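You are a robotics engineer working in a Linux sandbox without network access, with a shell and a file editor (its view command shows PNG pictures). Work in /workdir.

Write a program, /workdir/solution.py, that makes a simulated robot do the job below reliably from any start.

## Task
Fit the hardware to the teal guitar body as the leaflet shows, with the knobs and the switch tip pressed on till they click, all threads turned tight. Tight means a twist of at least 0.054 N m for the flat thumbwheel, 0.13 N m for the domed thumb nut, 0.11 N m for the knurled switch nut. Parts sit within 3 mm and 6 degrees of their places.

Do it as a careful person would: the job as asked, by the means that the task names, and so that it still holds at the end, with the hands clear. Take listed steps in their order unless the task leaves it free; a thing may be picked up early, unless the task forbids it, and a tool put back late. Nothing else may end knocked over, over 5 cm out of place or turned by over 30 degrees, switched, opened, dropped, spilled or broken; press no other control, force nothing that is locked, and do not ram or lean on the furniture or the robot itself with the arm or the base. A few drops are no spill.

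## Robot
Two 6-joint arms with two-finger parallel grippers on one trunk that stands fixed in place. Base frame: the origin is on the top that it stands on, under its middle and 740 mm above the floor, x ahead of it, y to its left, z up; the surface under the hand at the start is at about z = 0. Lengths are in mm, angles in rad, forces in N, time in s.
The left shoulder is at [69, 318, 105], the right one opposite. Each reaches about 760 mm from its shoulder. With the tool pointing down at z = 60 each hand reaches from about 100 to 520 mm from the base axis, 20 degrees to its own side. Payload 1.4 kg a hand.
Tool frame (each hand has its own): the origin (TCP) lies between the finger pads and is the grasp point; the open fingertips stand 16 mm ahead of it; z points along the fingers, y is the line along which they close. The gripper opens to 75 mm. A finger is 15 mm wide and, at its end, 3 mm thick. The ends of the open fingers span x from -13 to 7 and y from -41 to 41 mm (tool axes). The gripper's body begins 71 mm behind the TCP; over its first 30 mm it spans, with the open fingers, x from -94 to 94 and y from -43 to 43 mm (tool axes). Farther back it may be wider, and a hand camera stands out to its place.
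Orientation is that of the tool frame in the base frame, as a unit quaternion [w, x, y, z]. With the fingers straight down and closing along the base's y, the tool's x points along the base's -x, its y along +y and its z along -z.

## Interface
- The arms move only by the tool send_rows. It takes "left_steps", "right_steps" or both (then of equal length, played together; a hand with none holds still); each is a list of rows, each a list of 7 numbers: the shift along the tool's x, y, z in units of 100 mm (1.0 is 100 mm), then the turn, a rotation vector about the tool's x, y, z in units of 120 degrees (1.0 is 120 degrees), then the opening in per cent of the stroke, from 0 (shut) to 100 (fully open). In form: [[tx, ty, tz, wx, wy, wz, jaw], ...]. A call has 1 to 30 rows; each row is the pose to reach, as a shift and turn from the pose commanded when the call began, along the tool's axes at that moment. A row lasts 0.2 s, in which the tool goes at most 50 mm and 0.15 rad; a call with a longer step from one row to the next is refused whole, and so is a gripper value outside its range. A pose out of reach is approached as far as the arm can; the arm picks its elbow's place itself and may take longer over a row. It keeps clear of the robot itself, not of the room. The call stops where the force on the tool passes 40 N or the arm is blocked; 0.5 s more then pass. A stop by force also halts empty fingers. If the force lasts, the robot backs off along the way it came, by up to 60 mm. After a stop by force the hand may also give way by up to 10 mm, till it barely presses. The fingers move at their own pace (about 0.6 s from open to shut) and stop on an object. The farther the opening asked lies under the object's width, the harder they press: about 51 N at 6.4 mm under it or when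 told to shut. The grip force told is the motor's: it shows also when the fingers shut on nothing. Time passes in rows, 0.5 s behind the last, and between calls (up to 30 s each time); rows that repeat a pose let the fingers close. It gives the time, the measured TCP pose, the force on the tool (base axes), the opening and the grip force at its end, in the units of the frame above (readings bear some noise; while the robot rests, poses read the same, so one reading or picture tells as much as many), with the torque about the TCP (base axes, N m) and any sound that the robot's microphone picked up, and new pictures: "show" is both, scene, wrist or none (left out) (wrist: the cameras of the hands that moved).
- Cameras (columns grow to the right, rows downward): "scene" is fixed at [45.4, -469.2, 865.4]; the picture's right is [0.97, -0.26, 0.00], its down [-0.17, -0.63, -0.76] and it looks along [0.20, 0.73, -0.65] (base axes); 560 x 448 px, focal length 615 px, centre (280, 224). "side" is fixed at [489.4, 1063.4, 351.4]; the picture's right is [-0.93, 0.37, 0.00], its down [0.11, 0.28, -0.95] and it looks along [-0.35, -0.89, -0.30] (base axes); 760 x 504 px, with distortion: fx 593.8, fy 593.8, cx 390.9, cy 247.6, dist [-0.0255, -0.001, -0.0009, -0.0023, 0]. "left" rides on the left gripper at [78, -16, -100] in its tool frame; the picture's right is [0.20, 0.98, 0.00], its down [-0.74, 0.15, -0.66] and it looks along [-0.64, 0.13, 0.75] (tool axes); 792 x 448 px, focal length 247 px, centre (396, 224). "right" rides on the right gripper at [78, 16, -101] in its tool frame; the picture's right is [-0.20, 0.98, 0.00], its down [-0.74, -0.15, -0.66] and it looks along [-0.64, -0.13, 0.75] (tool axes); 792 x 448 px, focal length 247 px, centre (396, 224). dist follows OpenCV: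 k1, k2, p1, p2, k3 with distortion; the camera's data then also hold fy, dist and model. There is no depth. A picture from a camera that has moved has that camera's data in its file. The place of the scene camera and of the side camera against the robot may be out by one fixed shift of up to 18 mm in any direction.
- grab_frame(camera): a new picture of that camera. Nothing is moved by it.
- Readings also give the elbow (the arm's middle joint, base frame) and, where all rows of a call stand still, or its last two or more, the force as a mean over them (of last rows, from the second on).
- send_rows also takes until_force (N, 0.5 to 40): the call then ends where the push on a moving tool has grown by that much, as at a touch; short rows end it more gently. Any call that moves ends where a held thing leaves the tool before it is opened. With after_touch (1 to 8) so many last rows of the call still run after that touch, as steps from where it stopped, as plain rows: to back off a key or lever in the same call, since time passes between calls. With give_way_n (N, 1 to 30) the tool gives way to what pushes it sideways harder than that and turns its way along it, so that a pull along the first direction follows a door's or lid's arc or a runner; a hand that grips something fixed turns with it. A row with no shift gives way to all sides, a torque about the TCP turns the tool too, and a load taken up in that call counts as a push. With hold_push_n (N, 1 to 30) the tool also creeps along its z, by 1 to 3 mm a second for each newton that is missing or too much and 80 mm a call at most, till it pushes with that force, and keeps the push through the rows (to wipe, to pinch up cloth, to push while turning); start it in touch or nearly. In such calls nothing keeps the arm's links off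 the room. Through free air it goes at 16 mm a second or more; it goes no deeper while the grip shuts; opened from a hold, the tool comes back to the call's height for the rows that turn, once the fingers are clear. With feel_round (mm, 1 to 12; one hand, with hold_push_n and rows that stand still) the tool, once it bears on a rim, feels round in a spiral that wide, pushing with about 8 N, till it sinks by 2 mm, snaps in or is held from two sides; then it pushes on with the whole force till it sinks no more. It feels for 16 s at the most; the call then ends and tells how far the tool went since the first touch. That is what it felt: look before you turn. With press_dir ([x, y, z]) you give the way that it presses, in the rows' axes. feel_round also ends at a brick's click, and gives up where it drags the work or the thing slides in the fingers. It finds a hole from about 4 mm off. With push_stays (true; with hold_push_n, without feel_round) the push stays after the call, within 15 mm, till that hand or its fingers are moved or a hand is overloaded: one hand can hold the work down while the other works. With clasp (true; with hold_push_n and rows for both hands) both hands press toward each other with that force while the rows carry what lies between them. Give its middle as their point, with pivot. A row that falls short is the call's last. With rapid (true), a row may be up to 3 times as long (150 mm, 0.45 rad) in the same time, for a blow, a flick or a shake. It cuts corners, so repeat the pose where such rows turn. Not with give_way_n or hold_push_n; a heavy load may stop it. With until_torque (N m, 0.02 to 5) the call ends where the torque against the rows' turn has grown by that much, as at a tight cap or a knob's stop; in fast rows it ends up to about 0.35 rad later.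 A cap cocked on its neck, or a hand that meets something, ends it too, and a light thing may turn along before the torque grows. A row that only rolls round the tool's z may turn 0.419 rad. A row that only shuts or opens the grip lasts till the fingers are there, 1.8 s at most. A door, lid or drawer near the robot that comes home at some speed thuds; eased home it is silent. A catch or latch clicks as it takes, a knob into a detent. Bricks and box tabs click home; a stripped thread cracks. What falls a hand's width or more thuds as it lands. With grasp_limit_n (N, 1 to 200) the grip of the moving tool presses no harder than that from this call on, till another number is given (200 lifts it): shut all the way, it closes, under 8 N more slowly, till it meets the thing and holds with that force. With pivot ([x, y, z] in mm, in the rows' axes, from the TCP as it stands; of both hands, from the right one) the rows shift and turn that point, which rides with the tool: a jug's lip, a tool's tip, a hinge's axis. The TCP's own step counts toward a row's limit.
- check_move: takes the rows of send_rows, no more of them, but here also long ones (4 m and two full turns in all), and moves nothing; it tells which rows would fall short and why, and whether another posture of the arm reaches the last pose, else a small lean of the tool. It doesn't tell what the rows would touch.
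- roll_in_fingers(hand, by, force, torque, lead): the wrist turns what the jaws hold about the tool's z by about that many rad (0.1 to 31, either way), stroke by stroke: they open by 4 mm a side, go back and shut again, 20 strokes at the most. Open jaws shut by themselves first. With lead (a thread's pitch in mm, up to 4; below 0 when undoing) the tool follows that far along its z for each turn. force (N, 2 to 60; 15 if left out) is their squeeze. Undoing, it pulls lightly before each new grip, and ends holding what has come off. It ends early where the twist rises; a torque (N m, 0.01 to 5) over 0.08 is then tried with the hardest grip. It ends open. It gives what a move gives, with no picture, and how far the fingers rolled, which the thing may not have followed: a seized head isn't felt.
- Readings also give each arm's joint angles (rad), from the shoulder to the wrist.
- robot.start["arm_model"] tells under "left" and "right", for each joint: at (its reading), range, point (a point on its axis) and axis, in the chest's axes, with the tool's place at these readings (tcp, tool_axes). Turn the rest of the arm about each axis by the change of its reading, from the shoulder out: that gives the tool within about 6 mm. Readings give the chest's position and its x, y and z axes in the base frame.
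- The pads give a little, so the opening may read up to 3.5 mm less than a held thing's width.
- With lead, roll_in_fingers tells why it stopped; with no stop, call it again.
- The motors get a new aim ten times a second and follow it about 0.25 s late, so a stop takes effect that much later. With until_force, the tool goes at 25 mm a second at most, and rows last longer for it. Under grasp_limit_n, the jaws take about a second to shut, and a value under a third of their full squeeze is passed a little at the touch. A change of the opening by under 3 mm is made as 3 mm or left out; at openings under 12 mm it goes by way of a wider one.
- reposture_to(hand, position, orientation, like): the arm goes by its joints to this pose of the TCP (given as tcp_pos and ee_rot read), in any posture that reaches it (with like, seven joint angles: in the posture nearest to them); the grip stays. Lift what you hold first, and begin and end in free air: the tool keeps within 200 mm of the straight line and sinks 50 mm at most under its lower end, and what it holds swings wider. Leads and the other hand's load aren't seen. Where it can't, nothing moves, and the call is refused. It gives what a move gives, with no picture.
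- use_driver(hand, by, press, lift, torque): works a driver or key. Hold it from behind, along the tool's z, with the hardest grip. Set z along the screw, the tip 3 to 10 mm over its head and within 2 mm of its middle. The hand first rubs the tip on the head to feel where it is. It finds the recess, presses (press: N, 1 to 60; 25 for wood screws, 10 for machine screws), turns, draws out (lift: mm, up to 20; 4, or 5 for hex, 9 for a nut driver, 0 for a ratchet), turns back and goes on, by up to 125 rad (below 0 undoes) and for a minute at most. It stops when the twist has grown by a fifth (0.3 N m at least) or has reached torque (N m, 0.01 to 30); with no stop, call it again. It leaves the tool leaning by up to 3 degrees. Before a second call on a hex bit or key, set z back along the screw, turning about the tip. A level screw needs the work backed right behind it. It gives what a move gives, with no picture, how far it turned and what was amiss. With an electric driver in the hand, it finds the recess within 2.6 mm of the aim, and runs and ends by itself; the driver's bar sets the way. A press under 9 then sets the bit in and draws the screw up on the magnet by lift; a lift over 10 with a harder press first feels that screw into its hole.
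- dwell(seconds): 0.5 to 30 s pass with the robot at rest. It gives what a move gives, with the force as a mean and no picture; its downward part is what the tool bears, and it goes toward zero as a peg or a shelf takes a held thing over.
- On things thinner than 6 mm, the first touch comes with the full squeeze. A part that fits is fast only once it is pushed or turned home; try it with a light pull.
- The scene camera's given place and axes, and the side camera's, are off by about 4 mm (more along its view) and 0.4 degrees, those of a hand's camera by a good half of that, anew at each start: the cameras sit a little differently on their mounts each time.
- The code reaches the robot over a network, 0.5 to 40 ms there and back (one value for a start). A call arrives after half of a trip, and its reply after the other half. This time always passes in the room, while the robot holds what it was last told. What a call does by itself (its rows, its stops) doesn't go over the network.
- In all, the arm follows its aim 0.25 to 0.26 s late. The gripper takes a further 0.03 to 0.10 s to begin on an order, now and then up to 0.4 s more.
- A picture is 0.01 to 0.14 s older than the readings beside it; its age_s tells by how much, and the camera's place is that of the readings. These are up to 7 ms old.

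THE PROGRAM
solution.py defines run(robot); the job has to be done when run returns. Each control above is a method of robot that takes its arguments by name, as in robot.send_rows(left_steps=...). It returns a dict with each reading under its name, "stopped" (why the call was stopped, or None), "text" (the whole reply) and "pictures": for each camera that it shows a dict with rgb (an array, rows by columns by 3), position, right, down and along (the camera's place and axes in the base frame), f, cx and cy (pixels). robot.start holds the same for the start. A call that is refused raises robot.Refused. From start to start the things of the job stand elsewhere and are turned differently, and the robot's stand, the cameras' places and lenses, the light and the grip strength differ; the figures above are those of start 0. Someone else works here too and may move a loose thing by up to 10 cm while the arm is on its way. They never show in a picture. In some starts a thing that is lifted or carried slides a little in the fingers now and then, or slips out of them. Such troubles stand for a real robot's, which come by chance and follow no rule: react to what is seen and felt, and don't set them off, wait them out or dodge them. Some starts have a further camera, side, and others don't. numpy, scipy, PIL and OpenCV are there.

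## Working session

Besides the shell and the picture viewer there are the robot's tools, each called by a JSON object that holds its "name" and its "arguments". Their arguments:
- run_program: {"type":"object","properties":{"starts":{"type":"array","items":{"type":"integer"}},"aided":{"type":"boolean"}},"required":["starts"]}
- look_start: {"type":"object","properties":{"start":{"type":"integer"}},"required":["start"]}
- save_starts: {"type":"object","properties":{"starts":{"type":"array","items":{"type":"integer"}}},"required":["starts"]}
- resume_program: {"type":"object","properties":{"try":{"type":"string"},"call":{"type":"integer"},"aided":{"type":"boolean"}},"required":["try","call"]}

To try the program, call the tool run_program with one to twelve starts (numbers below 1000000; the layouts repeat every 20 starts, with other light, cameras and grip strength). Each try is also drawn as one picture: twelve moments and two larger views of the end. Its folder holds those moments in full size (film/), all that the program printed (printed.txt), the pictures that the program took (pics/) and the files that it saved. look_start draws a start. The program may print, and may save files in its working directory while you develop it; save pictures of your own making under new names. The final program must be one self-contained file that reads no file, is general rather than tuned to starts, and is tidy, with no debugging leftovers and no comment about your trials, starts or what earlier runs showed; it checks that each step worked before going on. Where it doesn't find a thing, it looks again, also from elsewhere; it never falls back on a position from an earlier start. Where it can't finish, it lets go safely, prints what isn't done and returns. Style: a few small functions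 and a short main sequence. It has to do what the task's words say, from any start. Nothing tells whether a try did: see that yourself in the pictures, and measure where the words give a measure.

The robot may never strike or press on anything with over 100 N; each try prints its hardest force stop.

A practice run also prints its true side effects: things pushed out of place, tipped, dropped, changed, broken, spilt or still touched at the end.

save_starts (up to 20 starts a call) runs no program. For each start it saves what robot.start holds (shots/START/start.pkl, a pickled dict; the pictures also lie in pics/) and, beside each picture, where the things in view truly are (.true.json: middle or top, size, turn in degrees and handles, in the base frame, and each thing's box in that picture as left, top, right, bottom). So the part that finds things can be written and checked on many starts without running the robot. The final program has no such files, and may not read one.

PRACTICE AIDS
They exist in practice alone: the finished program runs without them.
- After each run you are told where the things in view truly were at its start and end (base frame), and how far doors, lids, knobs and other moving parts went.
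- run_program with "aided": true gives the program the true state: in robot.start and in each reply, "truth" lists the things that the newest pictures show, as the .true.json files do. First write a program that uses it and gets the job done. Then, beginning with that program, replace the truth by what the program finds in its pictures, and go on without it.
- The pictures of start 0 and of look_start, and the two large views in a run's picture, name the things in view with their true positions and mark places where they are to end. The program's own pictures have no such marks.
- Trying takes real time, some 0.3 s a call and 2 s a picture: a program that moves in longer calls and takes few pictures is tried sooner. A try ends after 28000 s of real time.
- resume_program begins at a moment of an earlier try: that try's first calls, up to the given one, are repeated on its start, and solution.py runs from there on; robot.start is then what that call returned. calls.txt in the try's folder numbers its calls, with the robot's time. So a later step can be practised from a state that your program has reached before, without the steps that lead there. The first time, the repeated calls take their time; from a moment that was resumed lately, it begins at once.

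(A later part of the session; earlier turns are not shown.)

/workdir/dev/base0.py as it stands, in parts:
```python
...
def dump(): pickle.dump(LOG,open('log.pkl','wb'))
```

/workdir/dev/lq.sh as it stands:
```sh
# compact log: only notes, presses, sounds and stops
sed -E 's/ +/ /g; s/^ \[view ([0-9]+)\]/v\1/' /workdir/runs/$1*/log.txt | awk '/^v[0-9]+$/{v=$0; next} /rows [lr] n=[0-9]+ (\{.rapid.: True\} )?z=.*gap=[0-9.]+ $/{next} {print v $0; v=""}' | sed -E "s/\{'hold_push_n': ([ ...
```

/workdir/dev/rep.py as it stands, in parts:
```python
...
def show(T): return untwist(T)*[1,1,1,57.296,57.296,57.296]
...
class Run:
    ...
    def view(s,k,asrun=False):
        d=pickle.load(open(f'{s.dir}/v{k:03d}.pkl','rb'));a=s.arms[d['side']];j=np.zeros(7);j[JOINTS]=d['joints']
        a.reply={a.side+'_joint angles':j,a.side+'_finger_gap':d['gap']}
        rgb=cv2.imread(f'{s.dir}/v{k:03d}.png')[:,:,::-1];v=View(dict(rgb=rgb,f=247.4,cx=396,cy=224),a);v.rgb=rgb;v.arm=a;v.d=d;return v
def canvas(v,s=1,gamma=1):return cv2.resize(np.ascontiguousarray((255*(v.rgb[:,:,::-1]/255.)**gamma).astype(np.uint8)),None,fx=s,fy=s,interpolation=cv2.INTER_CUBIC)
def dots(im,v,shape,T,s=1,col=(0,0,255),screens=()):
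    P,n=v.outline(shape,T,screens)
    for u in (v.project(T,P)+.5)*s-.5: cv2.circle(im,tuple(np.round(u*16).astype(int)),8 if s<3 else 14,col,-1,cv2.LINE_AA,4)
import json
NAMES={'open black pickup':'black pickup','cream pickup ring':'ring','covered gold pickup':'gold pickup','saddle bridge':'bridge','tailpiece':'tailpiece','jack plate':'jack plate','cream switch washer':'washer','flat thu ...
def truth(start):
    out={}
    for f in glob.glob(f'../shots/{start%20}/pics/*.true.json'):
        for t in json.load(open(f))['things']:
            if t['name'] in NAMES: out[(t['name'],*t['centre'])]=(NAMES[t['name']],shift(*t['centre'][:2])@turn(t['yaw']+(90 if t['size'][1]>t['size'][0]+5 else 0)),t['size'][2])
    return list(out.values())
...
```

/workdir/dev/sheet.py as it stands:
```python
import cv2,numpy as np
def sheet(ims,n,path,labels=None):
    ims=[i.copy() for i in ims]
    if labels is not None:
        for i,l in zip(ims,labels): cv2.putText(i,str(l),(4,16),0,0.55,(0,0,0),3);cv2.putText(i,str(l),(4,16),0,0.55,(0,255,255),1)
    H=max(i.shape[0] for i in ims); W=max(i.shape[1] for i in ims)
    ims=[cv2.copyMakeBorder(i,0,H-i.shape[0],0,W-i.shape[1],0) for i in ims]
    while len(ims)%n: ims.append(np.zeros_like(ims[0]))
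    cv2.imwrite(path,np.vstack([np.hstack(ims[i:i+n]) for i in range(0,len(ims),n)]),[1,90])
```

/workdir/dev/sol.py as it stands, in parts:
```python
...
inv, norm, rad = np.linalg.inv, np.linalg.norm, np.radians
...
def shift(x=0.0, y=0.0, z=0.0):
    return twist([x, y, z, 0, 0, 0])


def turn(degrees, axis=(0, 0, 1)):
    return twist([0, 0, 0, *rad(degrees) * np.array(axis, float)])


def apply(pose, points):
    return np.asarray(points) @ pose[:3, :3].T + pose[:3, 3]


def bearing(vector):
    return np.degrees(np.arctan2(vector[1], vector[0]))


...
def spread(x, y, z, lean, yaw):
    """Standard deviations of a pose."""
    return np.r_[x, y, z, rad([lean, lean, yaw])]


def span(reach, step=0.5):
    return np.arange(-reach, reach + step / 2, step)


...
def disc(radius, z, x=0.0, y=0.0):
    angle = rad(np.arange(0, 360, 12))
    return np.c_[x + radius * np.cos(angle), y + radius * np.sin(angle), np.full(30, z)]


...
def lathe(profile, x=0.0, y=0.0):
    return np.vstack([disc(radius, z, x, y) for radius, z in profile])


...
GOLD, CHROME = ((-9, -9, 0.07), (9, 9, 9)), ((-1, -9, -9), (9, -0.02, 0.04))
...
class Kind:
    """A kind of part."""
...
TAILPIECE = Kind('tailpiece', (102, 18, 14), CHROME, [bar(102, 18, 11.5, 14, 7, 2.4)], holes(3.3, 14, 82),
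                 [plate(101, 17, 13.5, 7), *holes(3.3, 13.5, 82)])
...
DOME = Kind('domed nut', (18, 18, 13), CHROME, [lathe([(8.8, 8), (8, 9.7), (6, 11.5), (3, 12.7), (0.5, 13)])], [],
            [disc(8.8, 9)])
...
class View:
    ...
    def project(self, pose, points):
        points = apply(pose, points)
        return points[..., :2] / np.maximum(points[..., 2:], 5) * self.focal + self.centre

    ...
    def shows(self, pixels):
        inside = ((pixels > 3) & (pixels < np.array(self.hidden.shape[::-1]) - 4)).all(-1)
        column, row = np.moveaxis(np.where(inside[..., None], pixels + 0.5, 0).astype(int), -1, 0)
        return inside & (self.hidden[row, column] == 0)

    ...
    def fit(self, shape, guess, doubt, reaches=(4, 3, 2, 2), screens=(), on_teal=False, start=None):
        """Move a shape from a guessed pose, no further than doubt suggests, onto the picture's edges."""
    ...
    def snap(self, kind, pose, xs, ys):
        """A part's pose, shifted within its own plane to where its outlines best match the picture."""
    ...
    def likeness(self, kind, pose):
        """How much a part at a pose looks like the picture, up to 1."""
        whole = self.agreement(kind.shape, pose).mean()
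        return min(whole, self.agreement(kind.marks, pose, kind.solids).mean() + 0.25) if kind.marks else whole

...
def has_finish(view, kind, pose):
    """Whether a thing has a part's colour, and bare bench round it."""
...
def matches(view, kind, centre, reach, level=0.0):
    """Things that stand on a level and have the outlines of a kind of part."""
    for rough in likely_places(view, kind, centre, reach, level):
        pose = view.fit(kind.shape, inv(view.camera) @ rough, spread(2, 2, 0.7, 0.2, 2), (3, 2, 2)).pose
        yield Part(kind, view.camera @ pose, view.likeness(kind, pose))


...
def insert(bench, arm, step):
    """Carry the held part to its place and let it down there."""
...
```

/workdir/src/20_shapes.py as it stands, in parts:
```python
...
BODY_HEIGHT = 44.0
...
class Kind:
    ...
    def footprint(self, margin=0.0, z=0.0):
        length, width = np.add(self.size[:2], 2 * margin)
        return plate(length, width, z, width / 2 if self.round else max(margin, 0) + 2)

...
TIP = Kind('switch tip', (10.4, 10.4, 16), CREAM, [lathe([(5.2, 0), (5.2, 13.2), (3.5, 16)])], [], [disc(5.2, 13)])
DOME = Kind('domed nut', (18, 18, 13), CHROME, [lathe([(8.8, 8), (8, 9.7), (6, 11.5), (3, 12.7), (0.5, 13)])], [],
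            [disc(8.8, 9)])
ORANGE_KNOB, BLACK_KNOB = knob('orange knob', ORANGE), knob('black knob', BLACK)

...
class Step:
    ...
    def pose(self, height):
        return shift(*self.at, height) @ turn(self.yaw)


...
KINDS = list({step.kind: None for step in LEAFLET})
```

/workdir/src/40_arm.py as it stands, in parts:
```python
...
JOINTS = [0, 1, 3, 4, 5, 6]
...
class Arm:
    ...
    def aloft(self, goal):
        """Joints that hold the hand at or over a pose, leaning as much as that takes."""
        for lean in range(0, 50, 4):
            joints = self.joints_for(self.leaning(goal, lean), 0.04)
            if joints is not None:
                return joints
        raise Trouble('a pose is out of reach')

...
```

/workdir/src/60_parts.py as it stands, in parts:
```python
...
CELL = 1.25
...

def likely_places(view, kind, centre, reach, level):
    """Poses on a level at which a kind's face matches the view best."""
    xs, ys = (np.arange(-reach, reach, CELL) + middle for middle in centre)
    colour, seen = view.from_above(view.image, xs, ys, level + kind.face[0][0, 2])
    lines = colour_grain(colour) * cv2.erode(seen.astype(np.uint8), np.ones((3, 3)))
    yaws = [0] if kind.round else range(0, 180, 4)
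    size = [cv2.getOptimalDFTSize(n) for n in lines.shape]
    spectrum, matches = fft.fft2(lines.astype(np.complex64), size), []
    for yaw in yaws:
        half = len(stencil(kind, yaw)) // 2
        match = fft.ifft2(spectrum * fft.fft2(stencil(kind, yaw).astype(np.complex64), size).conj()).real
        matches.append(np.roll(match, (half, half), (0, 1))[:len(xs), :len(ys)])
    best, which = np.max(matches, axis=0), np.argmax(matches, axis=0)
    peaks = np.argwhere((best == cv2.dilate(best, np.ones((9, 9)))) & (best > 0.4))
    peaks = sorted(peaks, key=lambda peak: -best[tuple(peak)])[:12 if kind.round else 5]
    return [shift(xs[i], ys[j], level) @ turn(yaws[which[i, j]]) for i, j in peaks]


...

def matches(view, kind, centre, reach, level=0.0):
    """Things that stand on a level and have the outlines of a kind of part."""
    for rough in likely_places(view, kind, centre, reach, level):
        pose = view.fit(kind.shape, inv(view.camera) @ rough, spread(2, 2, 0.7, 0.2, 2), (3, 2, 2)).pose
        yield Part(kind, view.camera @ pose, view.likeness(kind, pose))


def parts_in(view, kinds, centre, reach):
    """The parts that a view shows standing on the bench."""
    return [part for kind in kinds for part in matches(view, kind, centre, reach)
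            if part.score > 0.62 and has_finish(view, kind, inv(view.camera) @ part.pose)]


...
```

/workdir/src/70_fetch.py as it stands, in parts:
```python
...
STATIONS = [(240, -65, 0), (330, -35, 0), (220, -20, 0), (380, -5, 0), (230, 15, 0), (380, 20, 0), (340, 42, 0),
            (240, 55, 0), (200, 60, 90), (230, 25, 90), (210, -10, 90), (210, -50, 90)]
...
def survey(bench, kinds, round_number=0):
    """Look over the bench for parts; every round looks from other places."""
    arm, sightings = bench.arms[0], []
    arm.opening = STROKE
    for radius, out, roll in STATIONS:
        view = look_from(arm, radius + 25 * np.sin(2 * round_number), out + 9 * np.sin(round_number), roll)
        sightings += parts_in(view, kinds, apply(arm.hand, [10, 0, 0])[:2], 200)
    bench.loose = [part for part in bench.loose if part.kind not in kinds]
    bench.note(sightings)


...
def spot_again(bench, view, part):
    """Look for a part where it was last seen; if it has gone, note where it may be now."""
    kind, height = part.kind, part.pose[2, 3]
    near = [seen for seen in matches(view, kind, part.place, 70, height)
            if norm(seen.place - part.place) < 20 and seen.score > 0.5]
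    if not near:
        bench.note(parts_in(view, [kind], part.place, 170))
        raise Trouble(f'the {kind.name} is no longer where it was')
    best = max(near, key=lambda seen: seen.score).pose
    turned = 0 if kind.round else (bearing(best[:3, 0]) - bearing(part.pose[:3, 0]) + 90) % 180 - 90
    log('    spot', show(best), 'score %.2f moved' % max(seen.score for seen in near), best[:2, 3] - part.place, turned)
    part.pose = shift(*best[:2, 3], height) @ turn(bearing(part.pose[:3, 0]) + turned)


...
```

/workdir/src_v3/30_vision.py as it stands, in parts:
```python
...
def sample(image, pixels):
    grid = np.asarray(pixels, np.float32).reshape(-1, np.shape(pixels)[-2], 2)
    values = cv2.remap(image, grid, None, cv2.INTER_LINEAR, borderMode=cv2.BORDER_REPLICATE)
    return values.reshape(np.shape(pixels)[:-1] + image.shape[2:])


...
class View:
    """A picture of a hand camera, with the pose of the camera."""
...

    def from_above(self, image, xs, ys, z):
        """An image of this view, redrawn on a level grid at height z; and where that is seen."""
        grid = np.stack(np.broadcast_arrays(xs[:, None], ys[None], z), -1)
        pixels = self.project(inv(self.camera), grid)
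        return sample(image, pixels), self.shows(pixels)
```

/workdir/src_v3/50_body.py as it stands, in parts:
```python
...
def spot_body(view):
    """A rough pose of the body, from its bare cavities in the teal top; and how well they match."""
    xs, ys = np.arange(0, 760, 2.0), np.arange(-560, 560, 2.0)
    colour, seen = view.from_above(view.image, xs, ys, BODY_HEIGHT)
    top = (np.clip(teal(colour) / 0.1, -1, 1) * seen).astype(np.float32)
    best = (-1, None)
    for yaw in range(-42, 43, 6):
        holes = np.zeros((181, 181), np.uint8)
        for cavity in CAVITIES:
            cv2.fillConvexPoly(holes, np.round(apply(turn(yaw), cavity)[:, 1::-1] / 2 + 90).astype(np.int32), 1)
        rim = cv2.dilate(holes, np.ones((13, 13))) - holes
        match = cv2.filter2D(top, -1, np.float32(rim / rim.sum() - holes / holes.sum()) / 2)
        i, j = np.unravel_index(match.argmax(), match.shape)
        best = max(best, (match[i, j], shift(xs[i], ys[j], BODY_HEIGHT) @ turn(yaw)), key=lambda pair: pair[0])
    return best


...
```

```bash
cd /workdir; bash dev/lq.sh 024_start35 220 | grep -E 'TRIAL|pulled|slid|first touch|Trouble|snap' | sed -E 's/.*since the first touch/  felt/; s/stopped in row . .left hand.://' | cut -c1-130
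```

```text
TRIAL F3 direct [-0.68 0.23 9.8 ]
 slid [ 1.84 -0.47 12.55]
 slid [ 1.71 -0.53 12.69]
 slid [ 1.67 -0.54 12.71]
 slid [ 1.13 -0.32 12.72]
 slid [-0.75 0.27 6.25]
TRIAL B IN [ 1.79 -0.47 12.61] [-0.7 0.27 6.2 ] time 6.1 tilt 2.8
 pulled [-0.8 0.31 7.94]
TRIAL C6 direct [ 0.09 0.73 10.78]
  felt: [0.7, -0.9, -0.2]
TRIAL F6 out [ 2.52 -0.98 12.64] [ 2.51 -1.98 12.45] time 16.8 tilt 1.8
 pulled [10.78 -3.92 12.5 ]
TRIAL F3 direct [ 0.15 0.85 10.72]
TRIAL B direct [-0.73 0.69 10.01]
TRIAL C6 out [ 0.79 -1.25 12.65] [ 0.77 -1.26 12.65] time 6.2 tilt 1.6
 pulled [ 0.02 -1.11 12.97]
TRIAL F6 direct [-0.34 1. 9.76]
TRIAL F3 direct [ 0.01 0.15 10.44]
 slid [ 1.63 0.8 12.52]
 slid [ 1.37 0.45 12.59]
 slid [ 1.2 0.23 12.6 ]
 slid [ 0.52 -0.86 12.47]
 slid [ 0.43 -0.87 12.54]
TRIAL B out [ 1.53 0.82 12.59] [ 0.44 -0.83 12.53] time 6.1 tilt 3.4
 pulled [-7.87 0.77 14.14]
TRIAL C6 out [ 1.12 -0.76 12.55] [ 1.19 -0.75 12.61] time 6.2 tilt 1.4
 pulled [ 0.67 -0.58 12.84]
  felt: [1.4, 0.3, -9.2] |  it sank and bears again, or is held from two 
TRIAL F6 IN [-1.71 0.46 12.35] [-0.07 0.11 3.14] time 10.5 tilt 3.1
 pulled [-1.05 0.43 5.35]
TRIAL F3 direct [-0.62 0.92 10.25]
TRIAL B direct [-0.3 -0. 10.42]
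TRIAL C6 IN [ 0.14 0.92 11.02] [-0.42 0.12 2.62] time 6.2 tilt 1.4
 pulled [-0.41 0.89 3.73]
TRIAL F6 direct [-0.71 0.81 9.67]
  felt: [-0.3, -0.4, 0.0]
TRIAL F3 out [ 1.33 1.68 12.63] [ 1.04 1.17 12.61] time 16.8 tilt 1.4
 pulled [-1.36 2.11 13.05]
TRIAL B direct [-0.77 0.76 9.63]
TRIAL C6 out [ 1.04 1.39 12.68] [ 1.29 1.5 12.53] time 6.3 tilt 1.4
 pulled [ 0.75 1.32 12.86]
  felt: [0.1, -1.6, -9.5] |  it sank and bears again, or is held from tw
TRIAL F6 IN [-0.73 1.91 12.5 ] [-0.76 0.62 3.06] time 8.9 tilt 1.7
 pulled [-0.9 0.27 5.1 ]
  felt: [-0.2, 0.0, 0.1]
TRIAL F3 out [ 0.42 -1.33 12.47] [ 0.27 -1.53 12.57] time 17.0 tilt 1.5
 pulled [-1.4 -0.88 12.87]
TRIAL B direct [-0. 0.87 10.51]
TRIAL C6 IN [-0.36 0.78 10.86] [-0.53 0.21 2.62] time 6.2 tilt 1.2
 pulled [-0.94 0.21 3.19]
  felt: [0.8, -0.6, -0.2]
TRIAL F6 out [ 1.6 -0.1 12.48] [ 1.25 -1.12 12.53] time 17.1 tilt 1.7
 pulled [ 7.52 -2.31 12.49]
```

```bash
cd /workdir/dev
cat > /tmp/a.py <<'E'
import sys; sys.path.insert(0,'/workdir/dev')
from rep import *
ims=[]
for run,ks in (('022_start42',[59,60,63,64]),('022_start35',[103,104]),('021_start0',[269,270])):
    R=Run(run)
    for k in ks:
        v=R.view(k);S=8;im=canvas(v,S,.8)
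        best=None
        for x in (-3,-1.5,0):
          for y in ((-2.5,-1,0,1) if v.gap>20 else (0,)):
            g=inv(v.arm.mount)@shift(x,y,0)
            f=v.fit(DOME.shape,g,spread(1,1,.01,.01,.01),(3,2,2));l=v.likeness(DOME,f.pose)
            if best is None or l>best[0]:best=(l,f.pose)
        print(run,k,best[0],show(v.arm.mount@best[1])[:3])
        dots(im,v,DOME.shape,best[1],S);dots(im,v,[disc(8.8,0)],best[1],S,(0,255,0))
        u=v.project(best[1],[0,0,6])*S
        ims.append(cv2.getRectSubPix(im,(380,460),(float(u[0]),float(u[1]))))
sheet(ims,4,'../view/a.jpg')
E
python3 /tmp/a.py
```

```text
022_start42 59 0.8181298062495407 [-1.7   0.42 -0.  ]
022_start42 60 0.919939127119603 [-1.54 -0.14  0.  ]
022_start42 63 0.6175122040823227 [-1.24 -0.4   0.  ]
022_start42 64 0.5580866766786562 [-1.28  1.08 -0.  ]
022_start35 103 0.8317199831532357 [-2.26 -2.21  0.  ]
022_start35 104 0.8929964297290199 [-2.09  0.34  0.  ]
021_start0 269 0.834477915533535 [-1.34 -1.42  0.  ]
021_start0 270 0.9349775745620283 [-0.83  0.23  0.  ]
```

View /workdir/view/a.jpg

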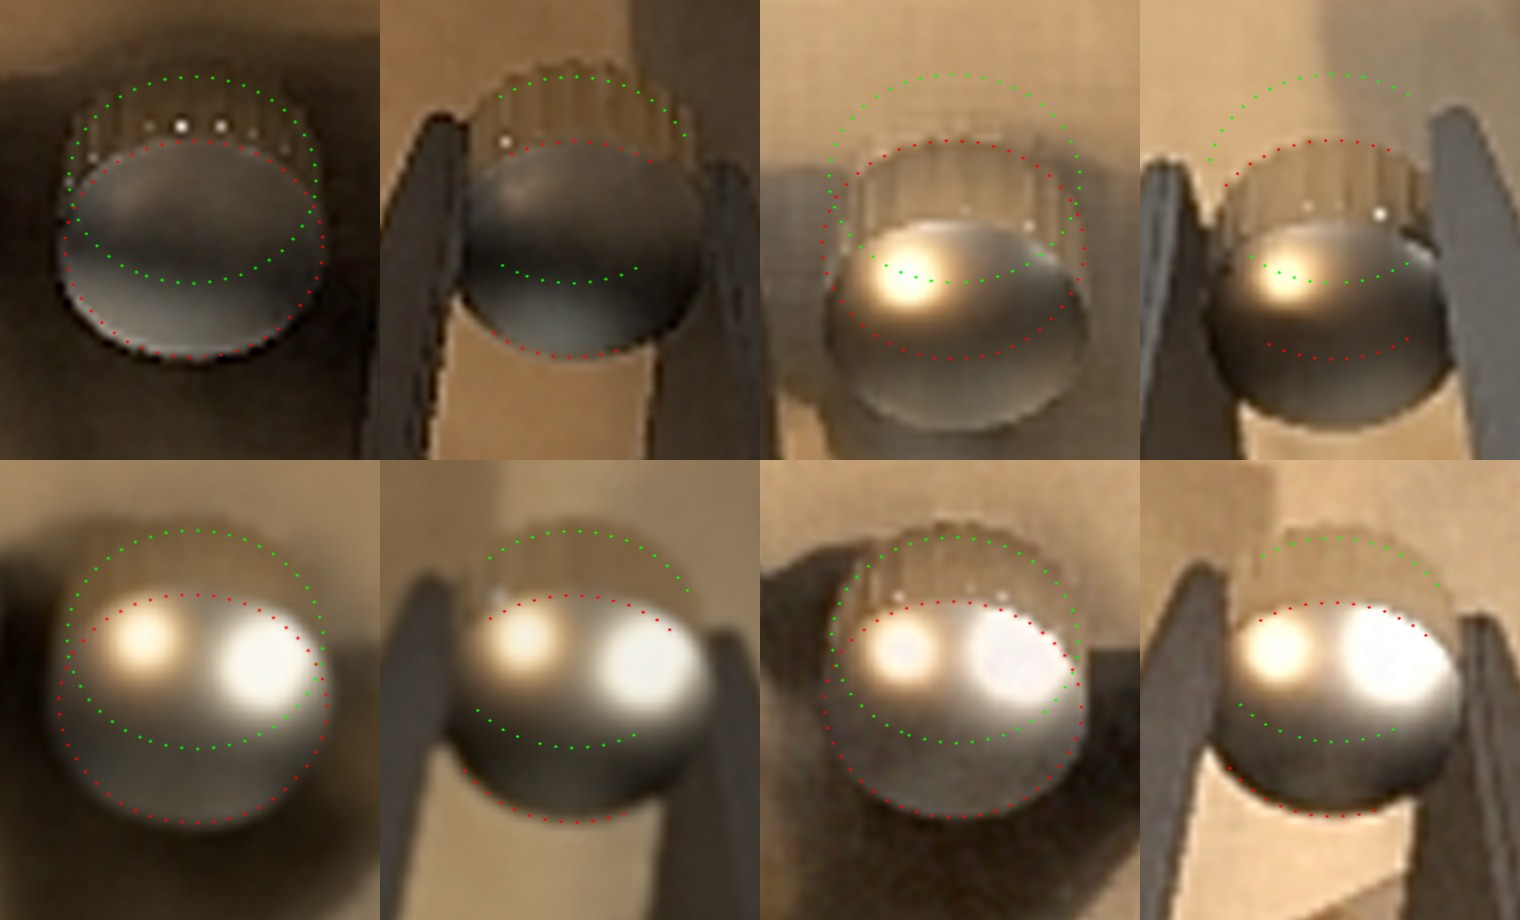

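```bash
cd /workdir/dev; cat > /tmp/a.py <<'E'
import sys; sys.path.insert(0,'/workdir/dev')
from rep import *
def dome(h): return [lathe([(9,0),(9,h)]), lathe([(9,h),(8,h+1.3),(5.5,h+2.7),(0.5,13)])]
for run,ks in (('022_start42',[59,60,63,64]),('022_start35',[103,104]),('021_start0',[269,270])):
    R=Run(run)
    for k in ks:
        v=R.view(k);out=[]
        for h in (8,8.5,9,9.5,10,10.5):
            K=Kind('d',(18,18,13),CHROME,dome(h),[],[])
            g=v.snap(K,inv(v.arm.mount),span(9),span(3))
            f=v.fit(K.shape,g,spread(1,1,.01,.01,.01),(3,2,2));out.append([v.likeness(K,f.pose),f.support,*show(v.arm.mount@f.pose)[:2]])
        print(run,k);print(np.array(out).T)
R=Run('022_start35');T=[t for t in truth(35) if t[0]=='tailpiece'][0];ims=[]
for k in range(14,26):
    v=R.view(k);u=v.project(inv(v.camera)@T[1],[0,0,13])
    if v.shows(u):
        m=list(matches(v,TAILPIECE,T[1][:2,3],90));b=max(m,key=lambda p:p.score) if m else None
        print(k,u,apply(v.arm.hand,[10,0,0])[:2],b and (b.score,show(b.pose),has_finish(v,TAILPIECE,inv(v.camera)@b.pose)))
        ims.append(cv2.getRectSubPix(canvas(v,2),(400,300),(float(2*u[0]),float(2*u[1]))))
sheet(ims,4,'../view/a.jpg')
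E
python3 /tmp/a.py
```

```text
022_start42 59
[[ 0.73  0.74  0.75  0.77  0.76  0.75]
 [ 0.77  0.82  0.81  0.85  0.83  0.84]
 [-1.76 -2.06 -2.36 -2.68 -2.98 -3.26]
 [ 0.39  0.33  0.21  0.12  0.03 -0.04]]
022_start42 60
[[ 0.69  0.75  0.78  0.8   0.79  0.8 ]
 [ 0.54  0.63  0.82  0.87  0.92  0.91]
 [-1.5  -1.89 -2.19 -2.4  -2.62 -2.87]
 [-0.65 -0.52 -0.31 -0.15 -0.07 -0.09]]
022_start42 63
[[ 0.65  0.7   0.7   0.72  0.72  0.72]
 [ 0.75  0.73  0.81  0.83  0.81  0.85]
 [ 5.38  4.95  4.53  4.19  3.93  3.64]
 [-1.62 -1.64 -1.53 -1.45 -1.38 -1.3 ]]
022_start42 64
[[ 0.68  0.71  0.78  0.77  0.77  0.76]
 [ 0.53  0.64  0.91  0.9   0.9   0.86]
 [ 5.01  4.77  4.35  4.12  3.87  3.57]
 [-0.34 -0.24 -0.1  -0.01  0.15  0.29]]
022_start35 103
[[ 0.76  0.8   0.8   0.8   0.8   0.8 ]
 [ 0.63  0.65  0.81  0.8   0.81  0.8 ]
 [-2.01 -2.46 -2.78 -3.05 -3.24 -3.54]
 [-2.55 -2.52 -2.53 -2.55 -2.59 -2.6 ]]
022_start35 104
[[ 0.82  0.84  0.83  0.83  0.82  0.8 ]
 [ 0.7   0.8   0.95  0.95  0.94  0.69]
 [-2.   -2.34 -2.64 -2.87 -3.08 -3.42]
 [ 0.6   0.48  0.37  0.31  0.25  0.34]]
021_start0 269
[[ 0.74  0.78  0.81  0.8   0.79  0.79]
 [ 0.69  0.74  0.85  0.88  0.89  0.9 ]
 [-1.12 -1.5  -1.84 -2.18 -2.42 -2.69]
 [-1.2  -1.29 -1.35 -1.4  -1.46 -1.53]]
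021_start0 270
[[ 0.74  0.81  0.82  0.85  0.84  0.84]
 [ 0.64  0.7   0.89  0.93  0.95  0.96]
 [-0.68 -1.05 -1.37 -1.64 -1.86 -2.14]
 [ 0.41  0.38  0.28  0.14  0.06  0.12]]
16 [701.23 248.81] [275.05 221.57] (np.float64(0.7779520286203505), array([464.1 , 583.14,   0.47,   0.05,   0.07, 119.01]), np.False_)
17 [697.13 191.89] [449.53 265.09] (np.float64(0.9451844997493613), array([476.93, 601.42,   0.48,  -0.04,  -0.03, 117.93]), np.True_)
20 [318.41 250.43] [318.15 535.27] (np.float64(0.5001198289098134), array([409.76, 574.78,  -0.16,  -0.  ,   0.01,  93.13]), False)
23 [ 86.44 155.44] [261.69 405.84] (np.float64(0.9488353881412095), array([476.79, 601.02,   0.8 ,   0.03,  -0.12, 116.82]), np.True_)
```

View /workdir/view/a.jpg

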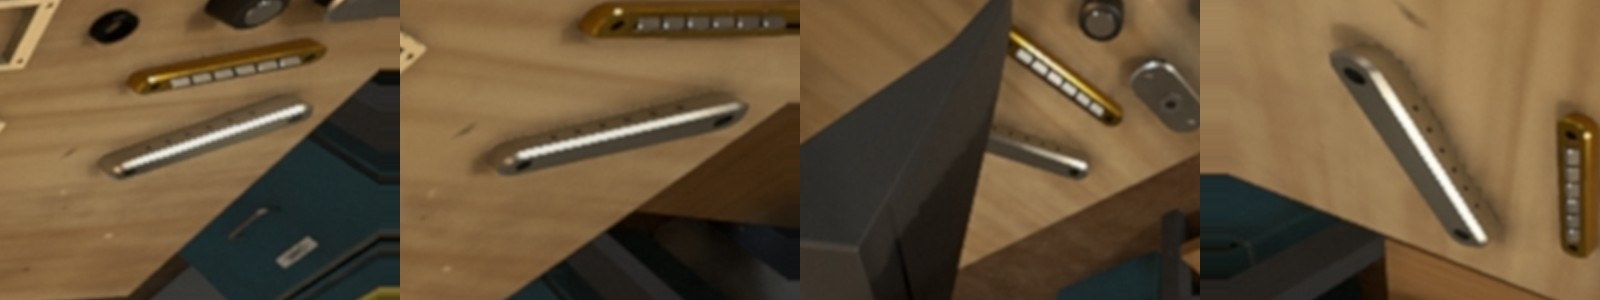

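```bash
cd /workdir; python3 - <<'E'
p='/workdir/src/30_vision.py'; s=open(p).read()
a=s.index("    def from_above(")
s=s[:a]+'''    def from_above(self, plane, xs, ys):
        """The picture, redrawn on a grid in a plane; and where that is seen."""
        grid = np.stack(np.broadcast_arrays(xs[:, None], ys[None], 0), -1)
        pixels = self.project(inv(self.camera) @ plane, grid)
        return sample(self.image, pixels), self.shows(pixels)
'''
open(p,'w').write(s)
p='/workdir/src/50_body.py'; s=open(p).read()
s=s.replace("view.from_above(view.image, xs, ys, BODY_HEIGHT)","view.from_above(shift(z=BODY_HEIGHT), xs, ys)")
open(p,'w').write(s)
p='/workdir/src/60_parts.py'; s=open(p).read()
s=s.replace('''def likely_places(view, kind, centre, reach, level):
    """Poses on a level at which a kind's face matches the view best."""
    xs, ys = (np.arange(-reach, reach, CELL) + middle for middle in centre)
    colour, seen = view.from_above(view.image, xs, ys, level + kind.face[0][0, 2])''','''def likely_places(view, kind, area, reach):
    """Poses within reach of a level frame's origin at which a kind's face matches the view best."""
    xs, ys = (span(half, CELL) for half in reach)
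    colour, seen = view.from_above(area @ shift(z=kind.face[0][0, 2]), xs, ys)''')
s=s.replace("return [shift(xs[i], ys[j], level) @","return [area @ shift(xs[i], ys[j]) @")
s=s.replace('''def matches(view, kind, centre, reach, level=0.0):
    """Things that stand on a level and have the outlines of a kind of part."""
    for rough in likely_places(view, kind, centre, reach, level):''','''def matches(view, kind, area, reach):
    """Things in an area that have the outlines of a kind of part."""
    for rough in likely_places(view, kind, area, reach):''')
s=s.replace('''def parts_in(view, kinds, centre, reach):
    """The parts that a view shows standing on the bench."""
    return [part for kind in kinds for part in matches(view, kind, centre, reach)''','''def parts_in(view, kinds):
    """The parts that a view shows standing on the bench."""
    area = shift(*view.camera[:2, 3]) @ turn(bearing(view.camera[:3, 2])) @ shift(150)
    return [part for kind in kinds for part in matches(view, kind, area, (160, 280))''')
open(p,'w').write(s)
p='/workdir/src/70_fetch.py'; s=open(p).read()
s=s.replace("parts_in(view, kinds, apply(arm.hand, [10, 0, 0])[:2], 200)","parts_in(view, kinds)").replace("parts_in(view, [kind], part.place, 170)","parts_in(view, [kind])")
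s=s.replace("matches(view, kind, part.place, 70, height)","matches(view, kind, shift(*part.pose[:3, 3]), (75, 75))")
open(p,'w').write(s)
p='/workdir/src/20_shapes.py'; s=open(p).read()
a=s.index("DOME = Kind"); b=s.index("ORANGE_KNOB, BLACK_KNOB =")
s=s[:a]+"""DOME = Kind('domed nut', (18, 18, 13), CHROME, [lathe([(9, 0), (9, 9.3)]), lathe([(9, 9.3), (8, 10.6), (5.5, 12), (0.5, 13)])],
            [], [disc(9, 9.5)])
"""+s[b:]
open(p,'w').write(s)
E
cd dev; python3 build.py; cat > cover.py <<'E'
from rep import *
R=Run('022_start35');arm=R.arms['left'];arm.errors=arm.errors*0
allp=[(n,T,s) for s in range(20) for n,T,_ in truth(s)]
KN={k.name:k for k in KINDS}
def cover(st):
    radius,out,roll=st
    j=arm.aloft(shift(*arm.foot,120)@turn(out)@shift(radius)@turn(roll));jj=np.zeros(7);jj[JOINTS]=j
    arm.reply={'left_joint angles':jj,'left_finger_gap':75}
    v=View(dict(rgb=np.zeros((448,792,3),np.uint8),f=247.4,cx=396,cy=224),arm)
    area=shift(*v.camera[:2,3])@turn(bearing(v.camera[:3,2]))@shift(150);res=[]
    for n,T,s in allp:
        P=apply(T,KN[n].footprint(0,KN[n].size[2]));L=apply(inv(area),P)
        res.append((v.shows(v.project(inv(v.camera),P))&(abs(L[:,0])<160)&(abs(L[:,1])<280)).mean()>0.9)
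    return np.array(res)
if __name__=='__main__':
    C=np.array([cover(s) for s in STATIONS]);n=C.sum(0);print(np.bincount(n),C.sum(1))
    for (name,T,s),k in zip(allp,n):
        if k<2:print(s,name,T[:2,3],k)
    P=np.array([T[:2,3] for _,T,_ in allp]);print(P.min(0),P.max(0))
    cands=[(r,o,ro) for r in(200,260,320,380,440) for o in range(-75,76,15) for ro in(-90,-45,0,45,90)]
    CC=[]
    for c in cands:
        try:CC.append(cover(c))
        except Trouble:CC.append(np.zeros(len(allp),bool))
    CC=np.array(CC);pickle.dump((cands,CC,C),open('cover.pkl','wb'))
    sel=[];n=np.zeros(len(allp))
    for _ in range(10):
        k=np.argmax((CC*0.25**n).sum(1));sel.append(cands[k]);n+=CC[k];print(cands[k],np.bincount(n.astype(int)))
E
python3 cover.py
```

```text
[ 5 28 60 82 81 41 18  5] [ 46  61 127  79 138  70  59  78  55 119 144  90]
0 ring [375. 330.] 1
1 black pickup [122. 154.] 1
2 black pickup [107.  16.] 0
3 black pickup [142. 220.] 1
3 orange knob [167. 416.] 1
4 black pickup [138. 200.] 1
4 black knob [198. 368.] 1
5 black pickup [108. 154.] 1
6 black pickup [134.  38.] 1
6 ring [456. 107.] 1
6 orange knob [102. 135.] 1
7 black pickup [119.  60.] 1
7 ring [462. 114.] 1
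7 orange knob [ 84. 152.] 1
8 black pickup [143. 205.] 1
9 black pickup [149.  83.] 1
10 black pickup [137. 215.] 1
10 ring [383. 333.] 0
10 tailpiece [474. 486.] 1
11 black pickup [213. 333.] 1
12 black pickup [150.  45.] 0
12 tailpiece [548. 297.] 1
12 thumbwheel [115. 171.] 1
13 tailpiece [591. 473.] 0
14 black pickup [125.  68.] 1
14 orange knob [115. 153.] 1
15 tailpiece [483. 598.] 1
16 thumbwheel [ 82. 440.] 1
17 black pickup [128.  97.] 1
18 black pickup [153.  98.] 1
18 domed nut [156. 167.] 1
18 orange knob [ 89. 158.] 1
19 tailpiece [503. 580.] 0
[82. 16.] [598. 646.]
(260, -15, 45) [159 161]
(200, 15, -45) [103 115 102]
(260, 15, -90) [ 67 106  88  59]
(260, 15, 45) [40 93 95 62 30]
(200, -15, -45) [24 77 85 78 34 22]
(380, 30, 45) [16 61 78 98 44 23]
(380, -30, 0) [ 6 61 77 99 50 26  1]
(200, -60, 45) [ 3 40 76 90 63 34 14]
(260, 30, 45) [ 2 26 58 89 82 42 20  1]
(380, 0, 0) [ 1 18 52 78 96 48 23  4]
```

```bash
cd /workdir/dev; cat > cover2.py <<'E'
import cover as C
from cover import *
rng=np.random.default_rng(0)
C.allp[:]=allp+[(n,shift(*rng.uniform(-35,35,2))@T,s) for n,T,s in allp]
C.allp[:]=[a for a in C.allp if norm(a[1][:2,3]-arm.foot)>75]
cands=[(r,o,ro) for r in(200,250,300,350,400) for o in range(-75,76,15) for ro in(-90,-45,0,45,90)]
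CC=np.array([cover(c) for c in cands]);J=np.array([arm.aloft(shift(*arm.foot,120)@turn(o)@shift(r)@turn(ro)) for r,o,ro in cands])
def cost(sel):
    n=CC[sel].sum(0);return (0.15**n).sum()+0.012*np.degrees(abs(np.diff(J[sel],axis=0))).max(1).sum()
best=None
for rep in range(6):
    sel=list(rng.choice(len(cands),12))
    for it in range(8):
        for i in range(12):
            sel[i]=min(range(len(cands)),key=lambda k:cost(sel[:i]+[k]+sel[i+1:]))
        for i in range(12):
            for j in range(i+2,13):
                t=sel[:i]+sel[i:j][::-1]+sel[j:]
                if cost(t)<cost(sel):sel=t
    print(round(cost(sel),1),np.bincount(CC[sel].sum(0)),[cands[k] for k in sel],np.degrees(abs(np.diff(J[sel],axis=0))).max(1).sum().round())
E
time python3 cover2.py
```

```text
8.1 [  0  10  81 173 210 126  27   9] [(350, 30, 45), (250, 30, 45), (200, 0, 45), (250, -15, 45), (350, 0, 0), (400, 15, 0), (350, -15, -45), (200, -15, -45), (200, -45, -90), (200, -30, -90), (250, 0, -90), (200, 45, -45)] 341.0
8.6 [  0  15  84 214 169 119  31   4] [(400, -15, 0), (400, 15, 0), (400, 30, 0), (300, 15, 0), (350, 30, 45), (250, 15, 45), (250, 0, 45), (250, -15, 45), (250, -30, 90), (200, -60, 45), (200, -75, 45), (200, -75, 0)] 304.0
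7.5 [  0   9  86 182 189 109  59   2] [(300, 0, -90), (250, 0, -90), (250, -15, -90), (250, -45, -45), (200, -60, -45), (200, -45, 0), (250, -15, 45), (250, 0, 45), (350, 30, 45), (250, 30, 45), (300, 30, 0), (400, 15, 0)] 295.0
8.0 [  0   9  93 169 178 152  32   3] [(350, 45, 90), (300, 30, 90), (350, 30, 45), (300, 30, 45), (250, -15, 45), (400, 15, 0), (350, 0, 0), (250, 0, -45), (200, -15, -45), (250, -30, -45), (200, -45, -90), (250, 0, -90)] 325.0
8.8 [  0   7 113 187 172  76  50  31] [(400, 15, 0), (400, 15, 0), (300, -45, -45), (200, -45, -90), (250, -15, -90), (250, 0, -90), (200, 45, -45), (250, 30, 0), (250, 0, 45), (300, 15, 90), (350, 15, 90), (400, -30, 90)] 376.0
7.9 [  0  10  92 167 202  94  66   5] [(200, -15, -45), (200, -45, 0), (200, -75, 45), (200, -60, 45), (250, -30, 45), (200, -15, 45), (300, 30, 0), (400, 15, 0), (350, 0, 0), (400, -15, 0), (350, 30, 45), (250, 30, 45)] 304.0
real	0m27.120s
user	0m26.687s
sys	0m0.612s
```

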